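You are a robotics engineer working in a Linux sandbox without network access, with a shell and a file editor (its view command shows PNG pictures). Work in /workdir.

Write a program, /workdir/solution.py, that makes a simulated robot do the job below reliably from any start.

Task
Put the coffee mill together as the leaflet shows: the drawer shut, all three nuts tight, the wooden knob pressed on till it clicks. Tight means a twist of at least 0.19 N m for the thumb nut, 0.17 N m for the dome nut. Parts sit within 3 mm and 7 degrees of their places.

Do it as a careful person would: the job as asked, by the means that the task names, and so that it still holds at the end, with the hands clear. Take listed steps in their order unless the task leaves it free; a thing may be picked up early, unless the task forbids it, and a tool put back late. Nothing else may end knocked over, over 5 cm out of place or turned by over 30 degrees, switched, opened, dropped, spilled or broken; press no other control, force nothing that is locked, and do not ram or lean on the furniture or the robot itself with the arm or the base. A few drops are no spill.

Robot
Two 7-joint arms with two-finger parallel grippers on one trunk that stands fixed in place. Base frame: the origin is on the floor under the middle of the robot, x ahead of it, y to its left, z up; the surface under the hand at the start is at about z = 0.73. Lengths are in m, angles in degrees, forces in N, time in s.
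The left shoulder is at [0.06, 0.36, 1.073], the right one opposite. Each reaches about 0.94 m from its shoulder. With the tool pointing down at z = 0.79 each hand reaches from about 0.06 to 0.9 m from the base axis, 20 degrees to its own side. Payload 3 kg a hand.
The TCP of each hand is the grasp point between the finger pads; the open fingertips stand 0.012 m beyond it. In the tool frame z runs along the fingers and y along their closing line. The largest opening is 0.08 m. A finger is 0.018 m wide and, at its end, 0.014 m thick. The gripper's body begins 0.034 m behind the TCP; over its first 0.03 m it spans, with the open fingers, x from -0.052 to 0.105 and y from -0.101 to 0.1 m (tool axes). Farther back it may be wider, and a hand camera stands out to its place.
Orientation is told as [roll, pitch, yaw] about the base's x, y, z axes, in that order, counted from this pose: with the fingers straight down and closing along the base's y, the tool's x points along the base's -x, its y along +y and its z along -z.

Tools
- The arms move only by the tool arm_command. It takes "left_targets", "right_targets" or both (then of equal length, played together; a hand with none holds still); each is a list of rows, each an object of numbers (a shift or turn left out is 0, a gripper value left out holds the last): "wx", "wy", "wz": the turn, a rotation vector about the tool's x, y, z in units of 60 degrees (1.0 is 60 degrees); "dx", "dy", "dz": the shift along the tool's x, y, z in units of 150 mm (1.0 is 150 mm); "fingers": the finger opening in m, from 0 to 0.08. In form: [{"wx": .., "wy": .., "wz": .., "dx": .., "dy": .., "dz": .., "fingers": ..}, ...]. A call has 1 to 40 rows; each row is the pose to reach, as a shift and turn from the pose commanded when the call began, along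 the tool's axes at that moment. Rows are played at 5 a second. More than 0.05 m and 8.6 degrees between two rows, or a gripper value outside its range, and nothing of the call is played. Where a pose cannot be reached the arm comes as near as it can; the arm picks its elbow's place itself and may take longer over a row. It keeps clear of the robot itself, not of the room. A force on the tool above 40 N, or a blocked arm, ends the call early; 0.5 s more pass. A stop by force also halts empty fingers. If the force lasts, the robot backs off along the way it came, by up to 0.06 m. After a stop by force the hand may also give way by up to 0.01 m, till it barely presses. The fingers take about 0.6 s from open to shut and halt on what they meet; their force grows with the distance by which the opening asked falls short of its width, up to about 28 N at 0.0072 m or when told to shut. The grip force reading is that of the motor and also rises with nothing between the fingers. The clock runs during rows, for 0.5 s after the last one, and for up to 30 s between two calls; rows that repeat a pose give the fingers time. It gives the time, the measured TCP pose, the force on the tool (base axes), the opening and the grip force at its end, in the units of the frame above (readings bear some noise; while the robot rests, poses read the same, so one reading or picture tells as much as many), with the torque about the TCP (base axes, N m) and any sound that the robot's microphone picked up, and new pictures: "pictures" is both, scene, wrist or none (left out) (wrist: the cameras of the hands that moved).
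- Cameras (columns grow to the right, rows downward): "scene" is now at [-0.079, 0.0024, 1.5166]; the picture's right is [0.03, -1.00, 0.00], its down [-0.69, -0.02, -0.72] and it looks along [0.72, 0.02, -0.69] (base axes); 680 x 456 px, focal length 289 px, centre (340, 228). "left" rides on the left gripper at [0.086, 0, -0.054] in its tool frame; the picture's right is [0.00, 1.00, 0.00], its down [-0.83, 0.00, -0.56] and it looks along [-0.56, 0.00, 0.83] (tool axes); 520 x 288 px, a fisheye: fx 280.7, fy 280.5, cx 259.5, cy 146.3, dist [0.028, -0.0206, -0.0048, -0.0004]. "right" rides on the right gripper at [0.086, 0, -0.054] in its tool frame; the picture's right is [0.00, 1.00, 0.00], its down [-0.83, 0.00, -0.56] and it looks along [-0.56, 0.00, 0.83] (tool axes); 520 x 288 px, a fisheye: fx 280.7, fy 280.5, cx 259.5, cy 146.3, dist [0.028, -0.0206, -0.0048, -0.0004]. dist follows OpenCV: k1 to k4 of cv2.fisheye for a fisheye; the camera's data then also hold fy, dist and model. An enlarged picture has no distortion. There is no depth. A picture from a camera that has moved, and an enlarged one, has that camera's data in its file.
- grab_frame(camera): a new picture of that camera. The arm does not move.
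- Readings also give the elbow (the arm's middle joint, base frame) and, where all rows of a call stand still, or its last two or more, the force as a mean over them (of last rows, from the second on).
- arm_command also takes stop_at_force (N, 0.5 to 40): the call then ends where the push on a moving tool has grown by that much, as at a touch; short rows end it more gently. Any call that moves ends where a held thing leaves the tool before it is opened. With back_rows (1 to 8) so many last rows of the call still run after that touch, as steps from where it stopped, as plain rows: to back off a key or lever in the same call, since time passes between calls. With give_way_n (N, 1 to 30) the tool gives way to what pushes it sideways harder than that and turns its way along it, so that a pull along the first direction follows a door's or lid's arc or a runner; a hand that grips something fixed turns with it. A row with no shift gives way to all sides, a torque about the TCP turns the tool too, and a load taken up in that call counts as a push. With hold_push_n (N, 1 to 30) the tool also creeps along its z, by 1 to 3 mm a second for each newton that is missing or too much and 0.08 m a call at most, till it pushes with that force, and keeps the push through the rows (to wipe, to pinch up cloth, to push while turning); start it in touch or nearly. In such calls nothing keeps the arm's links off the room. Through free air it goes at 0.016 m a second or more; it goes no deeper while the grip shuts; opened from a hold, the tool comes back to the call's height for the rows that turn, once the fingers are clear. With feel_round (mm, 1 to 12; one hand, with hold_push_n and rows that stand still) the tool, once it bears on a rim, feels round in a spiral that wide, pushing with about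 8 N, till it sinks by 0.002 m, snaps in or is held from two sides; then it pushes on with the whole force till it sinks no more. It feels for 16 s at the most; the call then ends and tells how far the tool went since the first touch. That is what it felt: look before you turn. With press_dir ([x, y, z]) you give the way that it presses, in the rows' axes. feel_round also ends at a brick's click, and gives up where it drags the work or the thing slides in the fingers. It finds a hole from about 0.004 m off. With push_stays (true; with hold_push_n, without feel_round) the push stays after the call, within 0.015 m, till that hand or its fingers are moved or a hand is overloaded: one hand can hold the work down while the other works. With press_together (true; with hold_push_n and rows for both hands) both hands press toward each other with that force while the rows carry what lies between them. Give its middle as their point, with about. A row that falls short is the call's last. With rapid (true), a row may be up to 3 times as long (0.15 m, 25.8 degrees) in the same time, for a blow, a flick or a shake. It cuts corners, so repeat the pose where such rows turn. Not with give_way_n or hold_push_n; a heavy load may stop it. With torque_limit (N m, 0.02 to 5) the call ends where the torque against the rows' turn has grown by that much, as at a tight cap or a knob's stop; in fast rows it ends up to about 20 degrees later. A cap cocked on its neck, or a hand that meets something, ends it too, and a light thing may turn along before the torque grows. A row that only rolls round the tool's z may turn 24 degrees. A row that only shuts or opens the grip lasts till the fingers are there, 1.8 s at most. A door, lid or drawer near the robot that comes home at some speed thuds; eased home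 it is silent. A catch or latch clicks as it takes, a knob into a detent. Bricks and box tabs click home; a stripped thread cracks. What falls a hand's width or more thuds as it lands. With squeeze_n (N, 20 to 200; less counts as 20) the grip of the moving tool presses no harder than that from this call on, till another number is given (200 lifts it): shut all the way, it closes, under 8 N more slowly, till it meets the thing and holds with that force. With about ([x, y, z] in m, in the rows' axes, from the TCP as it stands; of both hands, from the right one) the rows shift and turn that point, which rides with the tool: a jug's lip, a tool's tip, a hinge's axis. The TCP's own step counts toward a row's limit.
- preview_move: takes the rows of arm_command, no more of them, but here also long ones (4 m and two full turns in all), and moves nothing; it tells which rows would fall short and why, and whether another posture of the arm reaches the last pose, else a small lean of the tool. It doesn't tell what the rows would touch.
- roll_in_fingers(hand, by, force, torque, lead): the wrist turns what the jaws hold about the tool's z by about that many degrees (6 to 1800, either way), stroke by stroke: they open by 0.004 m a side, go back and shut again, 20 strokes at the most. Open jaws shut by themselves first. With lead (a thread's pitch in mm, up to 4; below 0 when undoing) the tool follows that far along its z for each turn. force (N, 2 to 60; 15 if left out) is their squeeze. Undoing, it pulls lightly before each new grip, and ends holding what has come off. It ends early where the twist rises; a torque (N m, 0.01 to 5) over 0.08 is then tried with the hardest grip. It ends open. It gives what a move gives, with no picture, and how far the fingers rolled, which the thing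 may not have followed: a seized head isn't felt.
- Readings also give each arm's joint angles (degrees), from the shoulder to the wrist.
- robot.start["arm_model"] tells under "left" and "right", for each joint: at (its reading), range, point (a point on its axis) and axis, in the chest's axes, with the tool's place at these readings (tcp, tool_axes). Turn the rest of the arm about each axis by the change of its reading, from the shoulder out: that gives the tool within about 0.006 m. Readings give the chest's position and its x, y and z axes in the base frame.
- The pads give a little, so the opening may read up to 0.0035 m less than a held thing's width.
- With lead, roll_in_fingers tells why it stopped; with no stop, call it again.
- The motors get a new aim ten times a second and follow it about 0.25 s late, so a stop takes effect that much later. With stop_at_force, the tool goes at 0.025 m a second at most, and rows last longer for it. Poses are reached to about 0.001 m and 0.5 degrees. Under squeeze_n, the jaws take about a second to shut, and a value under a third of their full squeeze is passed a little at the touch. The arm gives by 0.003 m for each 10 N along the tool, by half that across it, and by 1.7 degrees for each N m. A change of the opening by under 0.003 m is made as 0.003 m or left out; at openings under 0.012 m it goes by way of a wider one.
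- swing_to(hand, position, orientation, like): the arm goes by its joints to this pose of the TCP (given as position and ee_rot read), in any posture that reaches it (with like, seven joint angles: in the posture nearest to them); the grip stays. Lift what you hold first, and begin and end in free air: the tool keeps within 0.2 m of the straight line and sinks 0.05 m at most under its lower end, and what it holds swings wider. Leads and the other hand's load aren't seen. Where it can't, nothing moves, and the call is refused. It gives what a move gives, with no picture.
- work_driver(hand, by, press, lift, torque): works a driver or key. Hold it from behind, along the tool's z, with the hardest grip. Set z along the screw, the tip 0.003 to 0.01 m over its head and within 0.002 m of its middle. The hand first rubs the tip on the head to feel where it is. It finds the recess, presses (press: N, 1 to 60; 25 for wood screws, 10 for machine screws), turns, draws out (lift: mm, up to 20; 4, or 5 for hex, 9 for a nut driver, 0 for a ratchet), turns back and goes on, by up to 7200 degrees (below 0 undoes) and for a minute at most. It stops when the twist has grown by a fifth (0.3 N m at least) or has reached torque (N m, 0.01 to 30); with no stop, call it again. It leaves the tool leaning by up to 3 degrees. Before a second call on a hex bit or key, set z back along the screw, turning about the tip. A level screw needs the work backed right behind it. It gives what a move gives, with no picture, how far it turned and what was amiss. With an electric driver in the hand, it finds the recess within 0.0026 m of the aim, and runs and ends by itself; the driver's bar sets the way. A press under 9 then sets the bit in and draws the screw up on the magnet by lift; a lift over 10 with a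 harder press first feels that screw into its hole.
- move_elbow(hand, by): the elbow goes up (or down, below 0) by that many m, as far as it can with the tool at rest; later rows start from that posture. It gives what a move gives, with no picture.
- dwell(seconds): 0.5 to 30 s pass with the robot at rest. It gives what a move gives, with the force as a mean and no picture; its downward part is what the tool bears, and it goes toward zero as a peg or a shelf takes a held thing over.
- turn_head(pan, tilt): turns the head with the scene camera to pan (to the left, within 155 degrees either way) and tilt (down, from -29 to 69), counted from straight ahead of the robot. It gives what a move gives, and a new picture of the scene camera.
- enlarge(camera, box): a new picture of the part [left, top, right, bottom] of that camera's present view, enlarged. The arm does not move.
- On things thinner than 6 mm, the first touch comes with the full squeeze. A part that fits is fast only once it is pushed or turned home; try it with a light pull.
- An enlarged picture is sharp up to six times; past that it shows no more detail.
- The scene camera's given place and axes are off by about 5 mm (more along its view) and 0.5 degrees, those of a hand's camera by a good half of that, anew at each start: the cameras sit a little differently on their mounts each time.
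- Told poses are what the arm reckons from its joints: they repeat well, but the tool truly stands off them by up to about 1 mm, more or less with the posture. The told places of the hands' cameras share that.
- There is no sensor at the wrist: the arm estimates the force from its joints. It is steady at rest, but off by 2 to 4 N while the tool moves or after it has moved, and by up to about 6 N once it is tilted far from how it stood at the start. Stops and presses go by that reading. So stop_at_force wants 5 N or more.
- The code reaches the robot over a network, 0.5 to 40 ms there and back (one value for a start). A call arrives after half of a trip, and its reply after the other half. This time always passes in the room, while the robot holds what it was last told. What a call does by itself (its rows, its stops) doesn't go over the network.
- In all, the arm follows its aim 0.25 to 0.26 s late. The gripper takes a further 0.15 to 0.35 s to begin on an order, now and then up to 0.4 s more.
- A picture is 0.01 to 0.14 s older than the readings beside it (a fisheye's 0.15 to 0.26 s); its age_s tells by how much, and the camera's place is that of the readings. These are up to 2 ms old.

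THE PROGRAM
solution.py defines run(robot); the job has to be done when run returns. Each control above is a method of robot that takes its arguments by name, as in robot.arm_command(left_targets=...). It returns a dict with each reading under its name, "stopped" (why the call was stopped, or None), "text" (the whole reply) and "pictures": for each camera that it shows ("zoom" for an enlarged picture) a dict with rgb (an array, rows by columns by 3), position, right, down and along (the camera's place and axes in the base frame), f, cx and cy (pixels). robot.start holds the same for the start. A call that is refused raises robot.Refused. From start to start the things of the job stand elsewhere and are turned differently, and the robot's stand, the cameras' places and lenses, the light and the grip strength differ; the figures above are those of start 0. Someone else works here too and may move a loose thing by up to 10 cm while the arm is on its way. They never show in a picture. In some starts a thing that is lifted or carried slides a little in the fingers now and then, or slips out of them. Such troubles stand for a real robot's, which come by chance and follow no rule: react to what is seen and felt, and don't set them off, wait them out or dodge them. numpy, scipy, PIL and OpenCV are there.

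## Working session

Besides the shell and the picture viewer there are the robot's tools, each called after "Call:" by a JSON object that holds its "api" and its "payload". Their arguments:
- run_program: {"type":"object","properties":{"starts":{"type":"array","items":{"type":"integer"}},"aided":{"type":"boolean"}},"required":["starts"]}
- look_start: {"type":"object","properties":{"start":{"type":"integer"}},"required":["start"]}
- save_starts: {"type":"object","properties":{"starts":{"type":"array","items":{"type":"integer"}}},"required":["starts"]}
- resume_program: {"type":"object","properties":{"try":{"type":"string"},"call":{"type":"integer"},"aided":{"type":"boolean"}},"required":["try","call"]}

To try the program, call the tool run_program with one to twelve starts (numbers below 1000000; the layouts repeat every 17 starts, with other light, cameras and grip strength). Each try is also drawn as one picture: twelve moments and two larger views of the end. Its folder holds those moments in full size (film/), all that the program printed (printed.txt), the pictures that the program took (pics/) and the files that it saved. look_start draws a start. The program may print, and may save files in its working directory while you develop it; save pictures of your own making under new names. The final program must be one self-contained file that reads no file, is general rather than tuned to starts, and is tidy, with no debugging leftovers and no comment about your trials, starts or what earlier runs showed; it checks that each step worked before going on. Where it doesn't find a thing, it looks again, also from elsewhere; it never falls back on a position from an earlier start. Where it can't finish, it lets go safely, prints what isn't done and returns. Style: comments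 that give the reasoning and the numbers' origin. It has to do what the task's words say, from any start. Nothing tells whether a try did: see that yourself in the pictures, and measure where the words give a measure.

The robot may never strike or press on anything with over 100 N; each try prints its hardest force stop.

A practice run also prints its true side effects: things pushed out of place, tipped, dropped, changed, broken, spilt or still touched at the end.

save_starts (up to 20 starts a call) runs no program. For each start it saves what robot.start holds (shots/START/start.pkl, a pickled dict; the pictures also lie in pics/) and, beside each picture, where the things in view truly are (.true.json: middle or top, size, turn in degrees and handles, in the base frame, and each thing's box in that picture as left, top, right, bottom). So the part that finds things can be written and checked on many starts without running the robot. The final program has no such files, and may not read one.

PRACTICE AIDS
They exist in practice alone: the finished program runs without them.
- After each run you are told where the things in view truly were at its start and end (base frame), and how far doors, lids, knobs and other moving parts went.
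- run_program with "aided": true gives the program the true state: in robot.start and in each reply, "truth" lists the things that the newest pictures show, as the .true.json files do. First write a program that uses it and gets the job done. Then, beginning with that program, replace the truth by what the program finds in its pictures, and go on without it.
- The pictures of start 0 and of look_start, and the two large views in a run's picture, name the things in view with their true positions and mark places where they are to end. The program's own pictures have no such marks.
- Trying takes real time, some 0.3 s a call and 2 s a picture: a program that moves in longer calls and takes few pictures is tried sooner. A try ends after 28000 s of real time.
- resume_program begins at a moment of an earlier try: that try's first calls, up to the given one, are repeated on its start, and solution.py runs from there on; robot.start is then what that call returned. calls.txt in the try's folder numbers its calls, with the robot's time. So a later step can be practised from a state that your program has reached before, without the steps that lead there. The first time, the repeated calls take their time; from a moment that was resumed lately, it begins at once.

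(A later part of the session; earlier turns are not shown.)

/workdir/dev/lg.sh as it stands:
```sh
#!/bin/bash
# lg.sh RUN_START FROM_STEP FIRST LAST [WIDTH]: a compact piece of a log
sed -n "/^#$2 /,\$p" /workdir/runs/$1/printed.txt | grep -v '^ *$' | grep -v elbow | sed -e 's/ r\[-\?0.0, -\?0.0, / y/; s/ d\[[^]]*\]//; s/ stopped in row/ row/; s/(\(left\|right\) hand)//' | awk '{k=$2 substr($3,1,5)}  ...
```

View /workdir/pics/sheet.png

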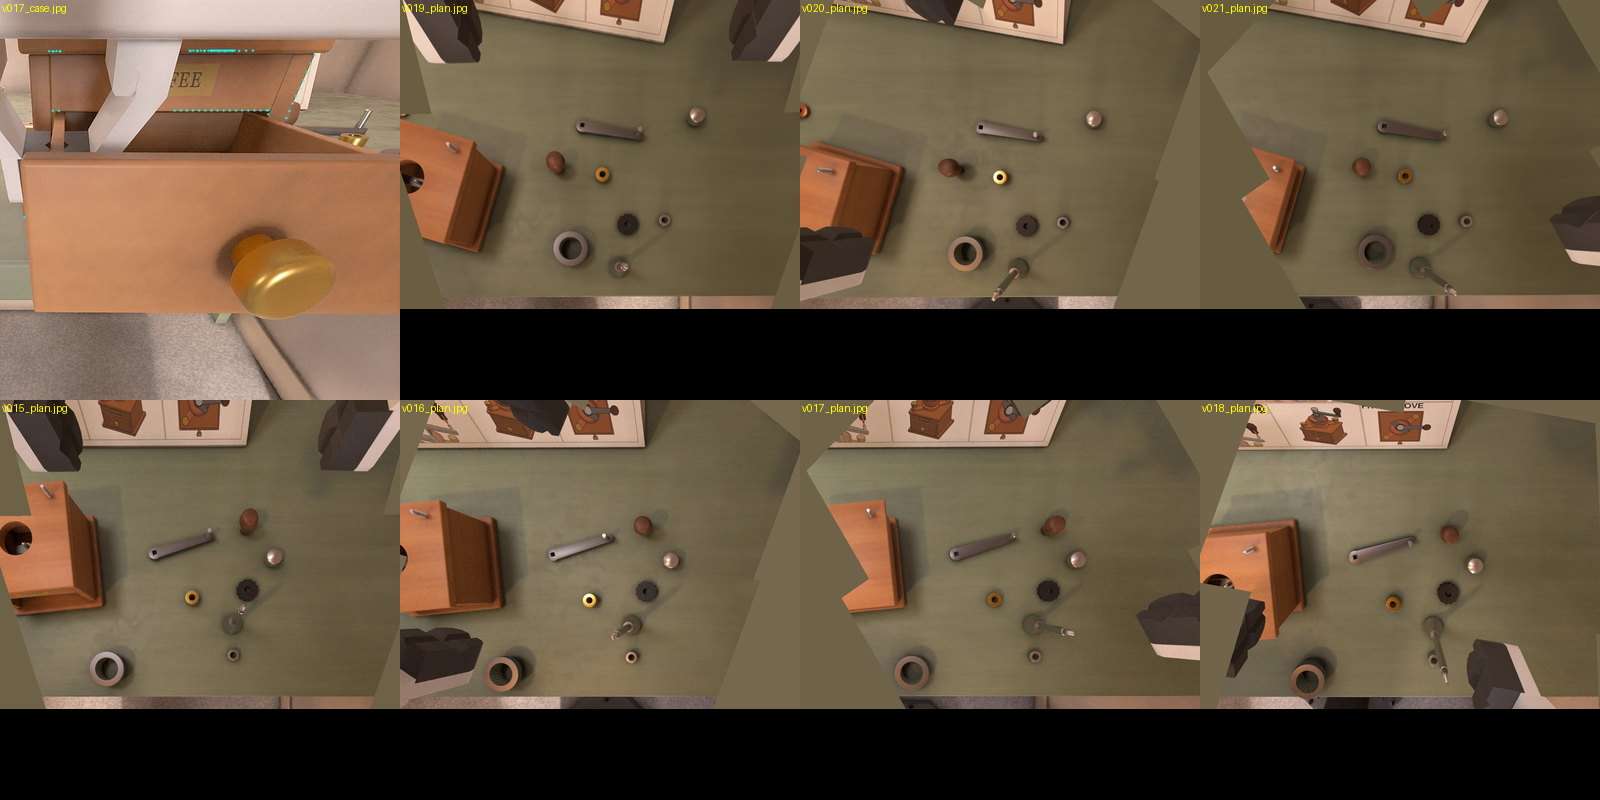

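```bash
cd /workdir; dev/lg.sh 033_start0 4 1 22 200; echo ...; dev/lg.sh 033_start0 8 1 100 150 | grep -v "fit.*thumb" | sed -n '8,52p'
```

```text
#4 fitting the ring burr
  fit[23] case (652.09,89.86,729.83 y-0.17]) sup[0.86, 0.91]
  take ring burr right t264 (615.15,-66.78,759.50 y57.84])
  fit[25] ring (615.57,-67.72,730.28 y-0.0]) sup[0.96, 0.96]
  fit[27] ring (616.05,-67.56,730.29 y-0.0]) sup[0.89]
  taken gap 0.053 27.9
  STOP r t282 (619.20,-52.70,802.00 r[0.2, 0.2, 55.3]) F[-0.3, -2.3, 1.2] T[0.35, -0.09, -0.07] gap 0.016 0.1 row 1 : the held thing left the tool; the commanded pose is now the measured one
  MISS r t282 (619.20,-52.70,802.00 r[0.2, 0.2, 55.3]) err [-32.97, -142.61, -60.16] [0.01, 0.14, 25.3] F[-0.3, -2.3, 1.2] T[0.35, -0.09, -0.07] gap 0.016 0.1 row 1 : the held thing left the tool; the
   joints [20.4, 38.3, 8.7, 106.1, -9.0, 36.5, -20.8] clock: 282.4 left_position: [0.4797, 0.3299, 1.0002] left_ee_rot: [0.0, 0.0, -0.3] left_contact_force: [-0.2, 0.4, -2.2] left_ft_torque: [-0.03, 0
a hand did not get where it was sent; trying again
  RECOVER t282 call 155
the ring burr was not where it should be; trying again
  RECOVER t286 call 159
   T ring burr [0.616, -0.068, 0.742] yaw 8.0 tilt 0 [0.73, 0.754]
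  survey t312 []
  fit[34] case (652.02,90.11,729.90 y-0.19]) sup[0.86, 0.82]
  take ring burr right t327 (615.22,-67.49,759.50 y57.78])
  fit[36] ring (615.72,-68.25,730.10 y0.0]) sup[0.95, 0.97]
  taken gap 0.0527 27.9
  STOP r t347 (615.70,-68.00,802.50 r[-0.2, 0.0, 58.0]) F[0.2, 1.2, 1.0] T[0.07, 0.13, 0.13] gap 0.035 0.0 row 1 : the held thing left the tool; the commanded pose is now the measured one
  MISS r t347 (615.70,-68.00,802.50 r[-0.2, 0.0, 58.0]) err [-36.3, -158.1, -59.7] [0.07, -0.22, 28.0] F[0.2, 1.2, 1.0] T[0.07, 0.13, 0.13] gap 0.035 0.0 row 1 : the held thing left the tool; the comm
   joints [9.1, 38.4, 19.0, 108.5, -20.2, 36.4, -17.2] clock: 347.3 left_position: [0.4794, 0.3299, 0.9999] left_ee_rot: [0.2, 0.0, -0.5] left_contact_force: [-0.6, -0.2, -1.2] left_ft_torque: [-0.1, 
...
  lowered thumb nut: 0.55 above, F [0.7, 0.5, -2.1]
  fit[99] case (650.40,89.40,729.77 y-7.09]) sup[0.98, 0.98]
  roll 80.0 None
  fit[108] case (650.60,90.80,729.90 y-7.3]) sup[0.89]
  roll 80.0 None
  fit[109] case (650.41,90.23,729.85 y-7.5]) sup[0.87]
  roll 80.0 None
  fit[110] case (650.44,90.14,729.77 y-7.49]) sup[0.88]
  roll 60.0 the twist at the wrist rose to the torque asked for
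  fit[111] case (650.45,89.89,729.90 y-7.62]) sup[0.89]
   T thumb nut [0.693, 0.033, 0.831] yaw 199.0 tilt 0 [0.82, 0.842]
   T thumb nut [0.608, 0.146, 0.831] yaw 8.0 tilt 0 [0.82, 0.842]
   T mill case [0.65, 0.09, 0.78] yaw -8.0 tilt 0 [0.73, 0.831]
== state 8 call 530 t 978.3 cpu 76
#9 fitting the brass bush
  fit[114] cone (650.32,89.62,793.13 y-2.78]) sup[0.96, 0.89]
  take brass bush right t989 (634.00,-134.23,749.00 y21.47])
  fit[116] bush (634.23,-134.37,730.05 y0.0]) sup[0.94, 1.0]
  taken gap 0.0209 28.0
  fit[119] case (650.29,89.77,729.67 y-7.63]) sup[0.96]
  load[120] brass bush (0.02,-0.03,-19.24 r[-0.06, -0.13, -21.4]) seen d [1.1, -0.06, -0.7] [0.06, -1.13, -0.0] [0.92, 0.88, 0.92] across 0.30  gap 0.
  STOP r t1030 (651.20,90.10,881.00 r[0.2, 0.2, 29.7]) F[1.1, 0.2, 2.1] T[0.19, 0.08, 0.11] gap 0.0209 28.3 row 12 : the force on the tool changed by 
  lowered brass bush: 4.62 above, F [0.6, 0.1, 9.9]
  KEY t1047.9 call 565 the right tool went since the first touch [-0.0021, 0.0053, -0.0046]
  STOP r t1048 (648.70,95.00,876.40 r[0.3, -0.6, 31.6]) F[-1.3, 4.0, 4.5] T[0.32, 0.03, 0.15] gap 0.0207 27.7 
  fit[121] bush (652.62,90.81,855.65 y8.6]) sup[0.57]
  fit[122] bush (649.98,90.85,855.43 y8.6]) sup[0.38, 0.38]
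the brass bush does not sit in its place; trying again
  RECOVER t1061 call 575
  fit[124] cone (648.25,94.76,793.38 y-2.78]) sup[0.86, 0.92]
  fit[125] cone (650.52,89.84,792.97 y-2.78]) sup[0.42, 0.32]
  fit[126] bush (651.08,89.89,855.08 y8.6]) sup[0.47]
  fit[127] bush (650.61,89.14,856.33 y8.6]) sup[0.45, 0.44]
the brass bush does not sit in its place; trying again
  RECOVER t1078 call 591
  fit[129] cone (648.35,94.81,793.39 y-2.78]) sup[0.79, 0.9]
  fit[131] bush (650.86,89.75,855.44 y8.6]) sup[0.48]
  fit[132] bush (649.18,91.10,854.18 y8.6]) sup[0.4, 0.37]
the brass bush does not sit in its place; trying again
  RECOVER t1099 call 607
  fit[134] cone (648.36,94.83,793.50 y-2.78]) sup[0.82, 0.89]
  fit[136] bush (650.87,89.65,856.08 y8.6]) sup[0.5]
   T brass bush [0.648, 0.095, 0.863] yaw -20.0 tilt 0 [0.857, 0.87]
   T mill case [0.648, 0.095, 0.78] yaw -8.0 tilt 0 [0.73, 0.831]
== state 9 call 618 t 1111.6 cpu 80
```

```bash
cd /workdir; dev/lg.sh 033_start1 4 1 9 170; grep -A9 "^#9" runs/033_start1/printed.txt >/dev/null; dev/lg.sh 033_start1 9 1 14 150 | grep -E "cone|STOP|lowered|KEY"; echo == 3; dev/lg.sh 033_start3 6 1 22 170;  dev/lg.sh 033_start3 8 1 30 170; grep -B3 "left the tool" runs/033_start0/printed.txt | grep elbow
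```

```text
#4 fitting the ring burr
  fit[23] case (653.00,81.07,729.66 y0.04]) sup[0.7, 0.95]
  take ring burr right t262 (590.17,-77.16,759.50 y43.08])
  fit[25] ring (589.89,-78.18,730.48 y0.0]) sup[0.96, 0.91]
  fit[27] ring (590.37,-77.37,730.72 y0.0]) sup[0.06]
the ring burr was not where it should be; trying again
  RECOVER t276 call 150
   T ring burr [0.661, -0.142, 0.742] yaw 2.0 tilt 0 [0.73, 0.754]
  survey t301 []
  fit[104] cone (652.34,81.44,793.39 y8.65]) sup[0.9, 0.91]
  STOP r t970 (652.30,81.30,881.80 r[-0.1, 0.2, 30.1]) F[0.0, -2.4, 2.3] T[0.2, -0.04, 0.01] gap 0.0209 30.2 row 12 : the force on the tool changed by
  STOP r t971 (652.60,81.50,881.80 r[-0.2, 0.0, 30.0]) F[1.7, -2.5, 2.3] T[0.2, 0.12, -0.05] gap 0.0209 30.2 row 3 : the force on the tool changed by 
  lowered brass bush: 4.96 above, F [1.7, -2.5, 2.3]
  KEY t988.0 call 525 the right tool went since the first touch [-0.0027, 0.0018, -0.0059]
  STOP r t988 (649.60,83.50,875.70 r[0.1, -0.1, 30.4]) F[-0.2, 3.7, 3.2] T[-0.16, 0.07, 0.01] gap 0.0206 29.9 
== 3
#6 fitting the hopper
  fit[39] case (652.77,30.41,729.69 y-0.26]) sup[0.95, 0.19, 0.97]
the case was not where it should be; trying again
  RECOVER t354 call 212
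   T mill case [0.653, 0.03, 0.78] yaw 0.0 tilt 0 [0.73, 0.831]
  survey t381 []
  fit[46] case (652.80,30.24,729.72 y-0.25]) sup[0.96, 0.87, 0.96]
  take hopper left t401 (822.09,211.76,780.00 r[0.0, 36.0, -165.58])
  fit[48] hopper (820.15,211.09,730.11 y14.56]) sup[0.96]
  STOP l t417 (817.60,213.70,785.50 r[-0.4, 36.2, -165.7]) F[-0.4, 1.3, -1.2] T[-0.23, -0.2, -0.05] gap 0.0362 0.1 row 4 : the force on the tool changed by as much as was
the hopper was not where it should be; trying again
  RECOVER t418 call 254
   T copper hopper [0.82, 0.213, 0.753] yaw 15.0 tilt 0 [0.73, 0.777]
  survey t448 []
  fit[56] case (652.84,30.28,729.69 y-0.24]) sup[0.94, 0.83, 0.97]
  take hopper left t467 (821.25,213.18,780.00 r[0.0, 36.0, -165.27])
  fit[58] hopper (819.59,212.46,730.10 y14.78]) sup[0.96]
  taken gap 0.0282 40.8
  fit[61] case (653.00,30.17,729.63 y-0.22]) sup[0.99]
  load[62] hopper (29.91,-0.21,-40.81 r[0.21, 36.1, 179.94]) seen d [0.04, 0.11, 0.29] [-0.0, -0.04, 0.03] [0.96, 0.9, 0.96] across 0.38  gap 0.0282
  lowered hopper: 0.52 above, F [-0.3, 0.8, 1.6]
  fit[63] hopper (652.89,30.30,815.13 y-135.14]) sup[0.91]
#8 tightening the far thumb nut
  fit[90] case (650.74,30.16,729.73 y-0.65]) sup[0.5, 0.93]
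  take thumb nut left t770 (613.35,285.60,753.00 y-22.66])
  fit[92] thumb (610.29,279.70,729.96 y0.0]) sup[0.01, 0.0]
  fit[93] thumb (612.90,287.92,729.99 y0.0]) sup[0.0, 0.0]
the thumb nut was not where it should be; trying again
  RECOVER t781 call 442
   T thumb nut [0.691, 0.296, 0.741] yaw 11.0 tilt 65 [0.721, 0.76]
   T thumb nut [0.602, 0.081, 0.831] yaw 35.0 tilt 0 [0.82, 0.842]
  survey t809 ['thumb nut 7']
  fit[99] case (650.83,30.46,729.51 y-0.65]) sup[0.91, 0.97]
  take thumb nut left t819 (684.63,293.06,753.00 y-21.12])
  fit[101] thumb (690.17,295.51,728.21 y0.0]) sup[0.49, 0.35]
  fit[102] thumb (686.77,294.64,727.34 y0.0]) sup[0.6, 0.58]
  fit[103] thumb (685.33,294.89,728.04 y0.0]) sup[0.63]
  taken gap 0.0245 41.1
  fit[104] case (650.68,30.33,730.04 y-0.65]) sup[0.95]
  load[105] thumb nut (0.20,0.00,-23.76 r[0.07, 0.19, 21.0]) seen d [1.26, 0.08, 4.08] [0.08, -14.87, -0.08] [0.51, 0.66, 0.67] across 5.28 SLID gap 0.0245
the thumb nut did not go in as it was held; trying again
  RECOVER t846 call 492
  load[107] thumb nut (1.46,0.08,-19.68 r[-5.28, -13.71, 21.55]) seen d [5.42, -0.3, -1.17] [-0.52, -10.71, 0.04] [0.62, 0.7, 0.7] across 3.21 SLID gap 0.0245
  STOP l t860 (688.90,293.10,753.20 r[0.5, 23.3, -20.6]) F[0.8, 0.9, -1.8] T[-0.17, 0.19, 0.41] gap 0.0245 41.4 row 7 : the force on the tool changed by as much as was as
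  STOP l t861 (689.10,293.70,753.20 r[0.3, 25.2, -21.2]) F[1.2, -0.1, -2.7] T[0.09, 0.23, 0.48] gap 0.0243 41.0 row 2 : the force on the tool changed by as much as was as
  lowered thumb nut: 4.07 above, F [1.2, -0.1, -2.7]
  fit[108] case (650.79,30.28,729.44 y-0.66]) sup[0.81, 0.95]
  take thumb nut left t873 (686.59,294.55,753.00 y-20.96])
  fit[110] thumb (678.28,297.32,729.95 y-0.21]) sup[0.05, 0.0]
  fit[111] thumb (687.20,297.88,730.04 y-0.21]) sup[0.01, 0.0]
the thumb nut was not where it should be; trying again
  RECOVER t882 call 513
  elbow right [0.32, -0.31, 1.27] -> [0.3, -0.29, 1.28] 1.4s
```

```bash
cd /workdir; wc -l src/* dev/*.py dev/*.sh; cat src/00_head.py src/10_geom.py src/20_parts.py
```

```text
     6 src/00_head.py
   246 src/10_geom.py
    75 src/20_parts.py
   121 src/30_view.py
    61 src/40_fit.py
   129 src/45_find.py
   218 src/50_hand.py
   261 src/60_bench.py
   225 src/70_handling.py
   406 src/80_steps.py
    18 dev/c1.py
    16 dev/c2.py
    31 dev/c3.py
     6 dev/common.py
   163 dev/dbg.py
    69 dev/dims.py
    15 dev/e1.py
    24 dev/e2.py
    23 dev/e3.py
    50 dev/e4.py
    17 dev/e5.py
    56 dev/joint.py
    83 dev/lib0.py
     6 dev/m1.py
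    17 dev/m10.py
    16 dev/m2.py
    12 dev/m3.py
    25 dev/m4.py
    20 dev/m5.py
    16 dev/m6.py
    16 dev/m7.py
    28 dev/m8.py
    26 dev/m9.py
    11 dev/off.py
    51 dev/p1.py
    28 dev/s1.py
    21 dev/s2.py
    14 dev/s3.py
     9 dev/s4.py
    15 dev/s5.py
    15 dev/sheet.py
    12 dev/t1.py
    32 dev/x1.py
    30 dev/x10.py
    27 dev/x11.py
    24 dev/x12.py
    50 dev/x13.py
    15 dev/x14.py
     2 dev/x15.py
     2 dev/x16.py
    17 dev/x2.py
    65 dev/x3.py
    34 dev/x4.py
    41 dev/x5.py
    37 dev/x6.py
    58 dev/x7.py
    22 dev/x8.py
     3 dev/x9.py
     3 dev/lg.sh
     3 dev/mk.sh
  3142 total
import cv2
import numpy as np
from scipy.spatial.transform import Rotation

MM = 0.001
UP = np.array([0.0, 0.0, 1.0])


# ------------------------------------------------------------------ geometry

def turn(vector):
    """Rotation matrix of a rotation vector in degrees."""
    return Rotation.from_rotvec(np.asarray(vector, float), degrees=True).as_matrix()


def yawed(angle):
    return turn(UP * angle)


def turn_vector(matrix):
    return Rotation.from_matrix(matrix).as_rotvec(degrees=True)


def wrap(angle, period=360.0):
    return (angle + period / 2) % period - period / 2


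def unit(vector):
    return vector / np.maximum(np.linalg.norm(vector, axis=-1, keepdims=True), 1e-12)


def heading(vector):
    return np.degrees(np.arctan2(vector[1], vector[0]))


def flat(vector):
    """Length of a vector as seen from above."""
    return float(np.hypot(vector[0], vector[1]))


def grid(*axes):
    """Every combination of the values along the axes, a row each."""
    return np.stack(np.meshgrid(*axes, indexing="ij"), axis=-1).reshape(-1, len(axes))


class Pose:
    """A frame: its origin p and its axes R (columns), in the frame it is given in."""

    def __init__(self, p=(0, 0, 0), R=None):
        self.p = np.array(p, float)
        self.R = np.eye(3) if R is None else np.array(R, float)

    def __matmul__(self, other):
        return Pose(self.at(other.p), self.R @ other.R)

    def at(self, points):
        return np.asarray(points, float) @ self.R.T + self.p

    def local(self, points):
        return (np.asarray(points, float) - self.p) @ self.R

    def inverse(self):
        return Pose(-self.R.T @ self.p, self.R.T)

    def shifted(self, shift):
        return Pose(self.p + shift, self.R)

    def raised(self, height):
        return self.shifted(UP * height)

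    def nudged(self, change):
        """Shifted by change[:3] and turned about its origin by change[3:] degrees."""
        return Pose(self.p + change[:3], turn(change[3:]) @ self.R)

    def swung(self, vector, pivot):
        """Turned about the point pivot."""
        R = turn(vector)
        return Pose(pivot + R @ (self.p - pivot), R @ self.R)

    @property
    def yaw(self):
        return heading(self.R[:, 0])

    @property
    def tilt(self):
        return float(np.degrees(np.arccos(np.clip(self.R[2, 2], -1, 1))))


def upright(p, yaw=0.0):
    return Pose(p, yawed(yaw))


# -------------------------------------------------------------- solid models
# A part is a list of simple bodies, added or cut away in turn, in mm. They give
# the edges that a camera should see and tell which of them are hidden.

SKIN = 0.2  # mm; a ray that only grazes a body is not hidden by it


def block_distance(aside, above):
    """From points to a block, given how far they lie beyond its sides and its ends; below 0 inside it."""
    return np.hypot(np.maximum(aside, 0), np.maximum(above, 0)) + np.minimum(np.maximum(aside, above), 0)


class Round:
    """A turned body: rows of (z, radius), from the bottom up.

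    rims: the rows that show as sharp circles (all if None).
    """

    def __init__(self, rows, at=(0, 0), rims=None, cut=False, frame=None, outline=True):
        self.z, self.r = np.array(rows, float).T
        self.rims = range(len(rows)) if rims is None else rims
        self.cut, self.outline = cut, outline and not cut
        self.frame = frame or Pose([at[0], at[1], 0])

    def inside(self, points):
        x, y, z = self.frame.local(points).T
        skin = -SKIN if self.cut else SKIN
        within = (z > self.z[0] + skin) & (z < self.z[-1] - skin)
        return within & (np.hypot(x, y) < np.interp(z, self.z, self.r) - skin)

    def distance(self, points):
        """Pins count as 24 mm thick, so that they cannot pass between the points that stand for a hand."""
        x, y, z = self.frame.local(points).T[..., None]
        radii = np.maximum(np.maximum(self.r[:-1], self.r[1:]), 12)
        return block_distance(np.hypot(x, y) - radii, np.maximum(self.z[:-1] - z, z - self.z[1:])).min(axis=1)

    def edges(self, eye, spacing):
        eye = self.frame.local(eye)
        points, tangents = [np.zeros((0, 3))], [np.zeros((0, 3))]
        # Outward normals (radial, upward) of the foot, the flanks and the top.
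        faces = np.vstack([(0, -1), np.c_[np.diff(self.z), -np.diff(self.r)], (0, 1)])
        for k in range(len(self.z)) if self.outline else self.rims:
            count = 2 * int(max(4, np.pi * round(self.r[k]) / spacing))
            a = np.arange(count) * 2 * np.pi / count
            if k not in self.rims:  # a soft bend shows only where one of its faces is turned away
                sight = np.c_[eye[0] * np.cos(a) + eye[1] * np.sin(a) - self.r[k], 0 * a + eye[2] - self.z[k]]
                a = a[(sight @ faces[k]) * (sight @ faces[k + 1]) < 0]
            points.append(np.c_[self.r[k] * np.cos(a), self.r[k] * np.sin(a), 0 * a + self.z[k]])
            tangents.append(np.c_[-np.sin(a), np.cos(a), 0 * a])
        for k in range(len(self.z) - 1 if self.outline else 0):
            dz, dr = self.z[k + 1] - self.z[k], self.r[k + 1] - self.r[k]
            if dz < 0.05:
                continue
            count = int(max(1, round(np.hypot(dz, dr)) / spacing))
            s = (np.arange(count) + 0.5) / count
            z, r = self.z[k] + s * dz, self.r[k] + s * dr
            # The outline is where the surface normal is square to the line of sight.
            cosine = (r + dr / dz * (eye[2] - z)) / max(flat(eye), 1e-6)
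            z, r, off = (v[abs(cosine) < 1] for v in (z, r, np.arccos(np.clip(cosine, -1, 1))))
            for a in np.radians(heading(eye)) + off, np.radians(heading(eye)) - off:
                points.append(np.c_[r * np.cos(a), r * np.sin(a), z])
                normal = np.c_[np.cos(a), np.sin(a), np.full(len(a), -dr / dz)]
                tangents.append(unit(np.cross(normal, eye - points[-1])))
        return self.frame.at(np.vstack(points)), np.vstack(tangents) @ self.frame.R.T


class Prism:
    """A convex polygon (anticlockwise) drawn up from z0 to z1.

    show: its sharp edges - b(ottom), t(op), u(pright); sides: which sides have them.
    """

    def __init__(self, corners, z0, z1, show="btu", sides=None, cut=False):
        self.corners = np.array(corners, float)
        self.steps = np.roll(self.corners, -1, axis=0) - self.corners
        self.z0, self.z1, self.show, self.cut = z0, z1, show, cut
        self.sides = range(len(corners)) if sides is None else sides

    def inside(self, points):
        return np.maximum(*self.beyond(points)) < (SKIN if self.cut else -SKIN)

    def distance(self, points):
        return block_distance(*self.beyond(points))

    def beyond(self, points):
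        outward = unit(np.c_[self.steps[:, 1], -self.steps[:, 0]])
        aside = outward @ points[:, :2].T - np.sum(self.corners * outward, axis=1, keepdims=True)
        return aside.max(axis=0), np.maximum(self.z0 - points[:, 2], points[:, 2] - self.z1)

    def edges(self, eye, spacing):
        lines = []
        for k in self.sides:
            corner, step = self.corners[k], self.steps[k]
            lines += [((*corner, z), (*step, 0)) for key, z in (("b", self.z0), ("t", self.z1)) if key in self.show]
            lines += [((*corner, self.z0), (0, 0, self.z1 - self.z0))] * ("u" in self.show)
        points, tangents = [np.zeros((0, 3))], [np.zeros((0, 3))]
        for start, step in np.array(lines, float):
            count = int(max(2, round(np.linalg.norm(step)) / spacing))
            points.append(start + np.outer((np.arange(count) + 0.5) / count, step))
            tangents.append(np.tile(unit(step), (count, 1)))
        return np.vstack(points), np.vstack(tangents)


def box(x0, x1, y0, y1, z0, z1, **options):
    return Prism([(x0, y0), (x1, y0), (x1, y1), (x0, y1)], z0, z1, **options)


def slab(half, z0, z1, **options):
    return box(-half, half, -half, half, z0, z1, **options)


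def bore(radius, z0, z1, **options):
    return Round([(z0, radius), (z1, radius)], cut=True, **options)


class Shape:
    """spacing: mm between the edge points that stand for it."""

    def __init__(self, spacing, *bodies):
        self.spacing, self.bodies = spacing, bodies
        corners = np.vstack([self.edges(eye)[0] for eye in np.eye(3)[:2]])
        self.low, self.high = corners.min(axis=0), corners.max(axis=0)
        self.middle = (self.low + self.high) / 2
        self.radius = float(np.linalg.norm(corners - self.middle, axis=1).max())
        self.girth = float(np.linalg.norm(corners[:, :2], axis=1).max())  # about its z axis
        self.round = bool(self.girth < 1.1 * min(*self.high[:2], *-self.low[:2]))
        self.hull = corners[::max(1, len(corners) // 150)]

    def distance(self, points):
        """From the nearest of the points to the shape, its hollows filled; below 0 inside it."""
        rough = np.linalg.norm(points - np.clip(points, self.low, self.high), axis=1)
        if rough.min() > 40 * MM:
            return float(rough.min())
        near = points[rough <= 50 * MM] / MM
        return min(50, *(float(body.distance(near).min()) for body in self.bodies if not body.cut)) * MM

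    def edges(self, eye, thin=1.0):
        found = [body.edges(eye / MM, self.spacing * thin) for body in self.bodies]
        return np.vstack([f[0] for f in found]) * MM, np.vstack([f[1] for f in found])

    def inside(self, points):
        solid = np.zeros(len(points), bool)
        for body in self.bodies:
            solid = solid & ~body.inside(points / MM) if body.cut else solid | body.inside(points / MM)
        return solid

    def hides(self, points, eye):
        """Which of the points the shape hides from the eye (all in its own frame)."""
        rays = eye - points
        # The stretch of each ray that lies in the box round the shape, probed at 60 places.
        with np.errstate(divide="ignore", invalid="ignore"):
            ends = (np.array([self.low - MM, self.high + MM])[:, None] - points) / rays
        first = np.maximum(ends.min(axis=0).max(axis=1), 0.6 * MM / np.linalg.norm(rays, axis=1))
        last = np.minimum(ends.max(axis=0).min(axis=1), 1)
        hidden = first < last
        if hidden.any():
            along = np.linspace(first[hidden], last[hidden], 60).T
            probes = points[hidden, None] + along[..., None] * rays[hidden, None]
            hidden[hidden] = self.inside(probes.reshape(-1, 3)).reshape(along.shape).any(axis=1)
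        return hidden


# ------------------------------------------------------------------ the parts
# Sizes in mm, measured in enlarged pictures. Each frame has its origin in the middle
# of the part's foot, z up, as the part stands on the table and later in the mill.

STUDS = {"near": (-50.0, 50.0), "far": (50.0, -50.0)}  # the case's x runs from front to back
STUD = [(85, 3), (100, 3), (101, 2)]
CRANK_THROW = 92.4
EAR = 70.7  # half the studs' diagonal

CASE = Shape(
    3.0,
    slab(73.5, 0.6, 7, show="b"),
    slab(64.8, 10, 76.5, show="u"),
    slab(69, 76.5, 84.7, show="bt"),
    box(-64.8, 57, -55, 55, 10, 54, cut=True, show="tu", sides=[0, 3]),
    bore(21.9, 76.5, 85.1, rims=[1]),
    *(Round(STUD, at, rims=[2]) for at in STUDS.values()))

# The drawer's origin is behind its front panel, x pointing into the case.
DRAWER = Shape(
    2.5,
    box(0, 114.1, -54.35, 54.35, 0, 38, sides=[0, 1, 2]),
    box(-7.9, 0, -58.8, 58.8, 0, 45.5),
    box(0, 109.1, -49.35, 49.35, 4, 38, cut=True, show="t", sides=[0, 1, 2]),
    Round([(0, 4.7), (9, 4.7), (9, 8.6), (16.6, 8.6)], rims=[], frame=Pose([-7.9, 0, 23.4], turn([0, -90, 0]))))

RING_BURR = Shape(1.5, Round([(0, 21), (16, 21), (16, 26.85), (24, 26.85)], rims=[0, 3]), bore(17.8, 0, 24, rims=[1]))

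CONE_BURR = Shape(
    1.0,
    Round([(0, 15.2), (4, 15.2), (25.5, 8), (25.5, 5), (95, 5), (96, 4.1)], rims=[0, 2]),
    Round([(96, 3.6), (103.3, 3.6)], rims=[], outline=False),
    Round([(103.3, 2.5), (113, 2.5), (114, 1.5)], rims=[2]))
# The square for the crank, near the top of the cone burr's spindle.
SQUARE = Shape(0.35, slab(3.1, 96, 102.8), Round([(102.8, 2.5), (114, 2.5)], rims=[], outline=False))

# The hopper's x runs along the bridge, its y along the ears.
HOPPER = Shape(
    1.5,
    Round([(0, 34), (9, 34), (9, 24.7), (20, 32.6), (24, 33.8), (42, 39.1)], rims=[0, 1, 5]),
    Round([(12, 20), (42, 36.45)], cut=True, rims=[1]),
    box(-10.9, 10.9, -EAR, EAR, 0, 4.9, show="bt", sides=[1, 3]),
    *(Round([(0, 10.9), (4.9, 10.9)], (0, y), rims=[]) for y in (-EAR, EAR)),
    *(bore(3.5, 0, 4.9, at=(0, y), rims=[1]) for y in (-EAR, EAR)),
    Prism([(-38.4, -6), (-3, -15.2), (3, -15.2), (38.4, -6), (38.4, 6), (3, 15.2), (-3, 15.2), (-38.4, 6)],
          42, 47, show="t"),
    bore(8.05, 42, 47, rims=[1]))

THUMB_NUT = Shape(0.8, Round([(0, 6.6), (12.4, 6.6), (12.4, 12.1), (21.7, 12.1)], rims=[0, 2, 3]))
BUSH = Shape(0.8, Round([(0, 7.25), (5, 7.25), (5, 11), (13, 11)], rims=[0, 2, 3]), bore(5.27, 0, 13, rims=[1]))
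SETTING_RING = Shape(1.0, Round([(0, 17.1), (8, 17.1)]), bore(5.27, 0, 8, rims=[1]))
COLLAR = Shape(0.7, Round([(0, 8.9), (9.8, 8.9)]), bore(5.27, 0, 10, rims=[1]))

# The crank's origin is under its square hole, the pin toward -y.
CRANK = Shape(
    1.2,
    Round([(0, 10.4), (8.3, 10.4)], rims=[]),
    Prism([(-9.3, -5.5), (-5.7, -97), (-2.9, -100.7), (2.9, -100.7), (5.7, -97), (9.3, -5.5)],
          0, 8.3, show="bt", sides=range(5)),
    slab(3.43, 0, 8.3, cut=True, show="t"),
    Round([(8.3, 3.9), (25, 3.9), (26.3, 2.8)], (0, -CRANK_THROW), rims=[2]))

DOME_NUT = Shape(0.8, Round([(0, 8), (7.8, 8), (7.8, 12.3), (17.6, 12.3), (21.5, 7.1), (23, 2)], rims=[0, 2, 3]))
KNOB = Shape(1.0, Round([(0.3, 8.75), (8, 8.75), (12, 9.5), (17, 11.4), (22, 13.3), (27, 14.2), (32, 13.8),
                         (36, 12.3), (39, 9), (40, 4)], rims=[0]))


def gripper_shape(gap):
    """Palm and fingers in the hand's frame, a little oversize: they only serve to mask what they hide."""
    half = gap / 2 / MM - 0.5
    fingers = [box(-11, 11, *sorted((side * half, side * (half + thick))), low, high)
               for side in (1, -1) for thick, low, high in ((16, -13, 8), (28, 8, 34))]
    return Shape(8.0, box(-20, 20, -101, 101, 33, 60), *fingers)
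```

```bash
cd /workdir; cat src/30_view.py src/40_fit.py
```

```text
# ------------------------------------------------------------------ pictures

def told_camera(picture):
    u, _, v = np.linalg.svd(np.column_stack([picture[key] for key in ("right", "down", "along")]))
    return Pose(picture["position"], u @ v)


class View:
    """An enlarged (so undistorted) picture with its camera's pose.

    screens: (shape, pose) of things that may stand in front of what is sought.
    """

    def __init__(self, picture, camera, screens=()):
        self.rgb, self.camera = picture["rgb"], camera
        self.f, self.centre = picture["f"], np.array([picture["cx"], picture["cy"]])
        self.screens = list(screens)
        # Logarithms make edges as strong in shade as in light. Steel mirrors the table
        # and differs from it more in hue than in brightness, so hue counts double.
        r, g, b = cv2.split(np.log(self.rgb.astype(np.float32) + 12))
        self.tones = cv2.merge([(r + g + b) / 3, 2 * (r - g), 1.2 * (b - g)])
        self.maps = {}
        # Grain differs from camera to camera; this much blur brings its slopes down to 0.012.
        slopes = np.diff(cv2.GaussianBlur(self.tones, (0, 0), 1)[::4, ::2], axis=1)
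        self.least_blur = float(np.clip(np.median(np.linalg.norm(slopes, axis=2)) / 0.012, 1, 3))

    def project(self, points):
        seen = self.camera.local(points)
        return self.centre + self.f * seen[..., :2] / seen[..., 2:] - 0.5

    def ground(self, pixels, z):
        """Where the rays through these pixels meet the level z."""
        rays = (np.asarray(pixels, float) + 0.5 - self.centre) / self.f
        rays = np.concatenate([rays, np.ones_like(rays[..., :1])], axis=-1) @ self.camera.R.T
        return self.camera.p + rays * ((z - self.camera.p[2]) / rays[..., 2:])

    def scale(self, point):
        """Pixels to the metre at a point."""
        return self.f / self.camera.local(point)[2]

    def across(self, shape, pose, other):
        """How far two poses of a shape differ across the line of sight; along it, one view is 3 mm off at times."""
        points = pose.at(shape.hull)
        pixels = self.project(points) - self.project(other.at(shape.hull))
        return float(np.max(np.linalg.norm(pixels, axis=1) * self.camera.local(points)[:, 2]) / self.f)

    def holds(self, pixels, border=3):
        return np.all((pixels > border) & (pixels < np.array(self.rgb.shape[1::-1]) - 1 - border), axis=-1)

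    def sample(self, pixels, blur):
        """The blurred tones at a table of pixels."""
        left, top = np.maximum(pixels.min(axis=(0, 1)) - 3 * blur, 0).astype(int)
        right, bottom = (pixels.max(axis=(0, 1)) + 3 * blur + 2).astype(int)
        smooth = cv2.GaussianBlur(self.tones[top:bottom, left:right], (0, 0), blur)
        return cv2.remap(smooth, (pixels - (left, top)).astype(np.float32), None, cv2.INTER_LINEAR,
                         borderMode=cv2.BORDER_REPLICATE)

    def outline(self, shape, pose, thin=1.0):
        """The shape's edges that show here: points in its frame, their pixels and normals."""
        eye = pose.local(self.camera.p)
        points, tangents = shape.edges(eye, thin)
        shown = self.holds(self.project(pose.at(points)))
        shown[shown] = ~shape.hides(points[shown], eye)
        for other, place in self.screens:
            if other is not shape:
                shown[shown] = ~other.hides(place.local(pose.at(points[shown])), place.local(self.camera.p))
        points, tangents = points[shown], tangents[shown]
        pixels = self.project(pose.at(points))
        way = unit(self.project(pose.at(points + 0.1 * MM * tangents)) - pixels)
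        return points, pixels, np.c_[-way[:, 1], way[:, 0]]

    def find_edges(self, pixels, normals, reach, blur):
        """The likeliest edge along each normal: its offset in pixels and its strength."""
        blur = max(blur, self.least_blur)
        steps = np.arange(-np.ceil(reach) - 2, np.ceil(reach) + 3)
        lines = pixels[:, None] + steps[:, None] * normals[:, None]
        aside = 1.5 * blur * np.c_[normals[:, 1], -normals[:, 0]][:, None]
        profile = sum(np.split(self.sample(np.vstack([lines - aside, lines, lines + aside]), blur), 3)) / 3
        slope = np.linalg.norm(profile[:, 2:] - profile[:, :-2], axis=2) * blur
        left, mid, right = slope[:, :-2], slope[:, 1:-1], slope[:, 2:]
        steps = steps[2:-2]
        merit = np.sqrt(mid) * (mid >= left) * (mid > right) * np.exp(-(steps / reach) ** 2)
        rows, best = np.arange(len(pixels)), merit.argmax(axis=1)
        left, mid, right = left[rows, best], mid[rows, best], right[rows, best]
        between = 0.5 * (right - left) / np.maximum(2 * mid - left - right, 1e-6)
        return steps[best] + np.clip(between, -0.5, 0.5), mid * (merit[rows, best] > 0)

    def edge_maps(self, slack):
        """For 8 directions of its normal: how surely (0 to 255) an edge runs within `slack` pixels."""
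        slack = int(max(1, round(slack)))
        if slack not in self.maps:
            blur = self.least_blur + slack / 4
            smooth = cv2.GaussianBlur(self.tones, (0, 0), blur)
            dx, dy = (cv2.Sobel(smooth, cv2.CV_32F, k, 1 - k, scale=blur / 4) for k in (1, 0))
            slopes = [np.linalg.norm(dx * float(np.cos(a)) + dy * float(np.sin(a)), axis=2)
                      for a in np.arange(8) * np.pi / 8]
            disc = cv2.getStructuringElement(cv2.MORPH_ELLIPSE, (2 * slack + 1,) * 2)
            # An edge is steep across and level along; 0.08 is that of steel on the table.
            maps = [np.clip((slopes[k] - 1.5 * slopes[k - 4]) / 0.08, 0, 1) for k in range(8)]
            self.maps = {slack: np.stack([cv2.dilate(np.uint8(255 * np.sqrt(m)), disc) for m in maps])}
        return self.maps[slack]

    def match(self, shape, pose, shifts, slack):
        """How well the shape's outline lies on edges (0 to 1), for each of these shifts of it."""
        points, _, normals = self.outline(shape, pose, thin=max(1.0, shape.radius / MM / shape.spacing / 12))
        if len(points) < 12:
            return np.zeros(len(shifts))
        maps = self.edge_maps(slack * self.scale(pose.at(shape.middle)))
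        ways = np.round(np.arctan2(normals[:, 1], normals[:, 0]) * 8 / np.pi).astype(int) % 8
        pixels = np.round(self.project(pose.at(points) + shifts[:, None])).astype(int)
        seen = self.holds(pixels, 0)
        pixels[~seen] = 0
        return (maps[ways, pixels[..., 1], pixels[..., 0]] * seen).mean(axis=1) / 255

    def settle(self, shape, pose, within):
        """The pose, shifted level by up to so many mm, at which the shape lies best on edges."""
        steps = np.arange(-within, within + 0.1) * MM
        shifts = grid(steps, steps, [0])
        return pose.shifted(shifts[self.match(shape, pose, shifts, 0.7 * MM).argmax()])


# ------------------------------------------------------------- fitting models

class Fit:
    """pose: where the shape is; support: in each view, the share of its edges found there."""

    def __init__(self, pose, support, mount):
        self.pose, self.support, self.mount = pose, support, mount
        # A true fit finds 0.7 to 0.95 of the edges, less in glare or grain; a false one 0.15 to 0.3.
        self.sure = min(support) > 0.4 and np.mean(support) > 0.5


def fit_shape(views, shape, pose, spread, reach, mount_spread=(0,) * 6):
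    """Moves a shape till its edges lie on those of the pictures.

    spread: how far the pose may be off (x, y, z in mm, three turns in degrees; 0 holds it).
    reach: mm within which edges are first sought; it narrows to 0.4 mm.
    mount_spread: the same for the camera on its mount, which is then fitted too.
    """
    spread = np.r_[spread, mount_spread].astype(float)
    cameras = [view.camera for view in views]
    moved, mount, support = np.zeros(12), Pose(), [0.0] * len(views)
    rounds = int(np.ceil(np.log(max(reach, 0.4) / 0.4) / np.log(1.5)))
    for reach in [reach, *np.geomspace(reach, 0.4, rounds + 1)]:
        slopes, gaps, weights, owners = [], [], [], []
        for k, view in enumerate(views):
            view.camera = cameras[k] @ mount
            points, pixels, normals = view.outline(shape, pose)
            if len(points) < 8:
                continue
            points = pose.at(points)
            seen = view.camera.local(points)
            scale = view.f / seen[:, 2] * MM
            fine = scale.mean()
            offset, strength = view.find_edges(pixels, normals, max(reach * fine, 2.5), reach * fine / 6)
            # How far each edge point goes along its normal for each mm or degree of change.
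            pull = np.c_[normals, -np.sum(normals * seen[:, :2], axis=1) / seen[:, 2]]
            push = pull @ view.camera.R.T
            slopes.append(np.c_[push, np.radians(np.cross((points - pose.p) / MM, push)),
                                -pull, -np.radians(np.cross(seen / MM, pull))])
            gaps.append(offset / scale)
            # Grain makes edges up to 0.015 strong. A picture counts as 30 points good to a pixel.
            weights.append(np.clip((strength - 0.015) / 0.08, 0, 1) * min(1, 30 / len(points)) * min(fine, 16) ** 2)
            owners.append(np.c_[np.full(len(points), k), strength, np.maximum(0.3, 1.5 / scale)])
        if not slopes:
            break
        slopes, gaps, weights = np.vstack(slopes) * spread, np.concatenate(gaps), np.concatenate(weights)
        step = np.zeros(12)
        for _ in range(8):
            trust = weights / (1 + ((slopes @ step - gaps) / max(0.12, reach / 4)) ** 2)
            step = np.linalg.solve(slopes.T @ (slopes * trust[:, None]) + np.eye(12), slopes.T @ (trust * gaps) - moved)
        moved += step
        change = step * spread * np.tile([MM, MM, MM, 1, 1, 1], 2)
        pose, mount = pose.nudged(change[:6]), mount @ Pose().nudged(change[6:])
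        owner, strength, near = np.vstack(owners).T
        found = (abs(slopes @ step - gaps) < near) & (strength > 0.025)
        support = [float(found[owner == k].mean()) if (owner == k).any() else 0.0 for k in range(len(views))]
    for view, camera in zip(views, cameras):
        view.camera = camera
    return Fit(pose, support, mount)
```

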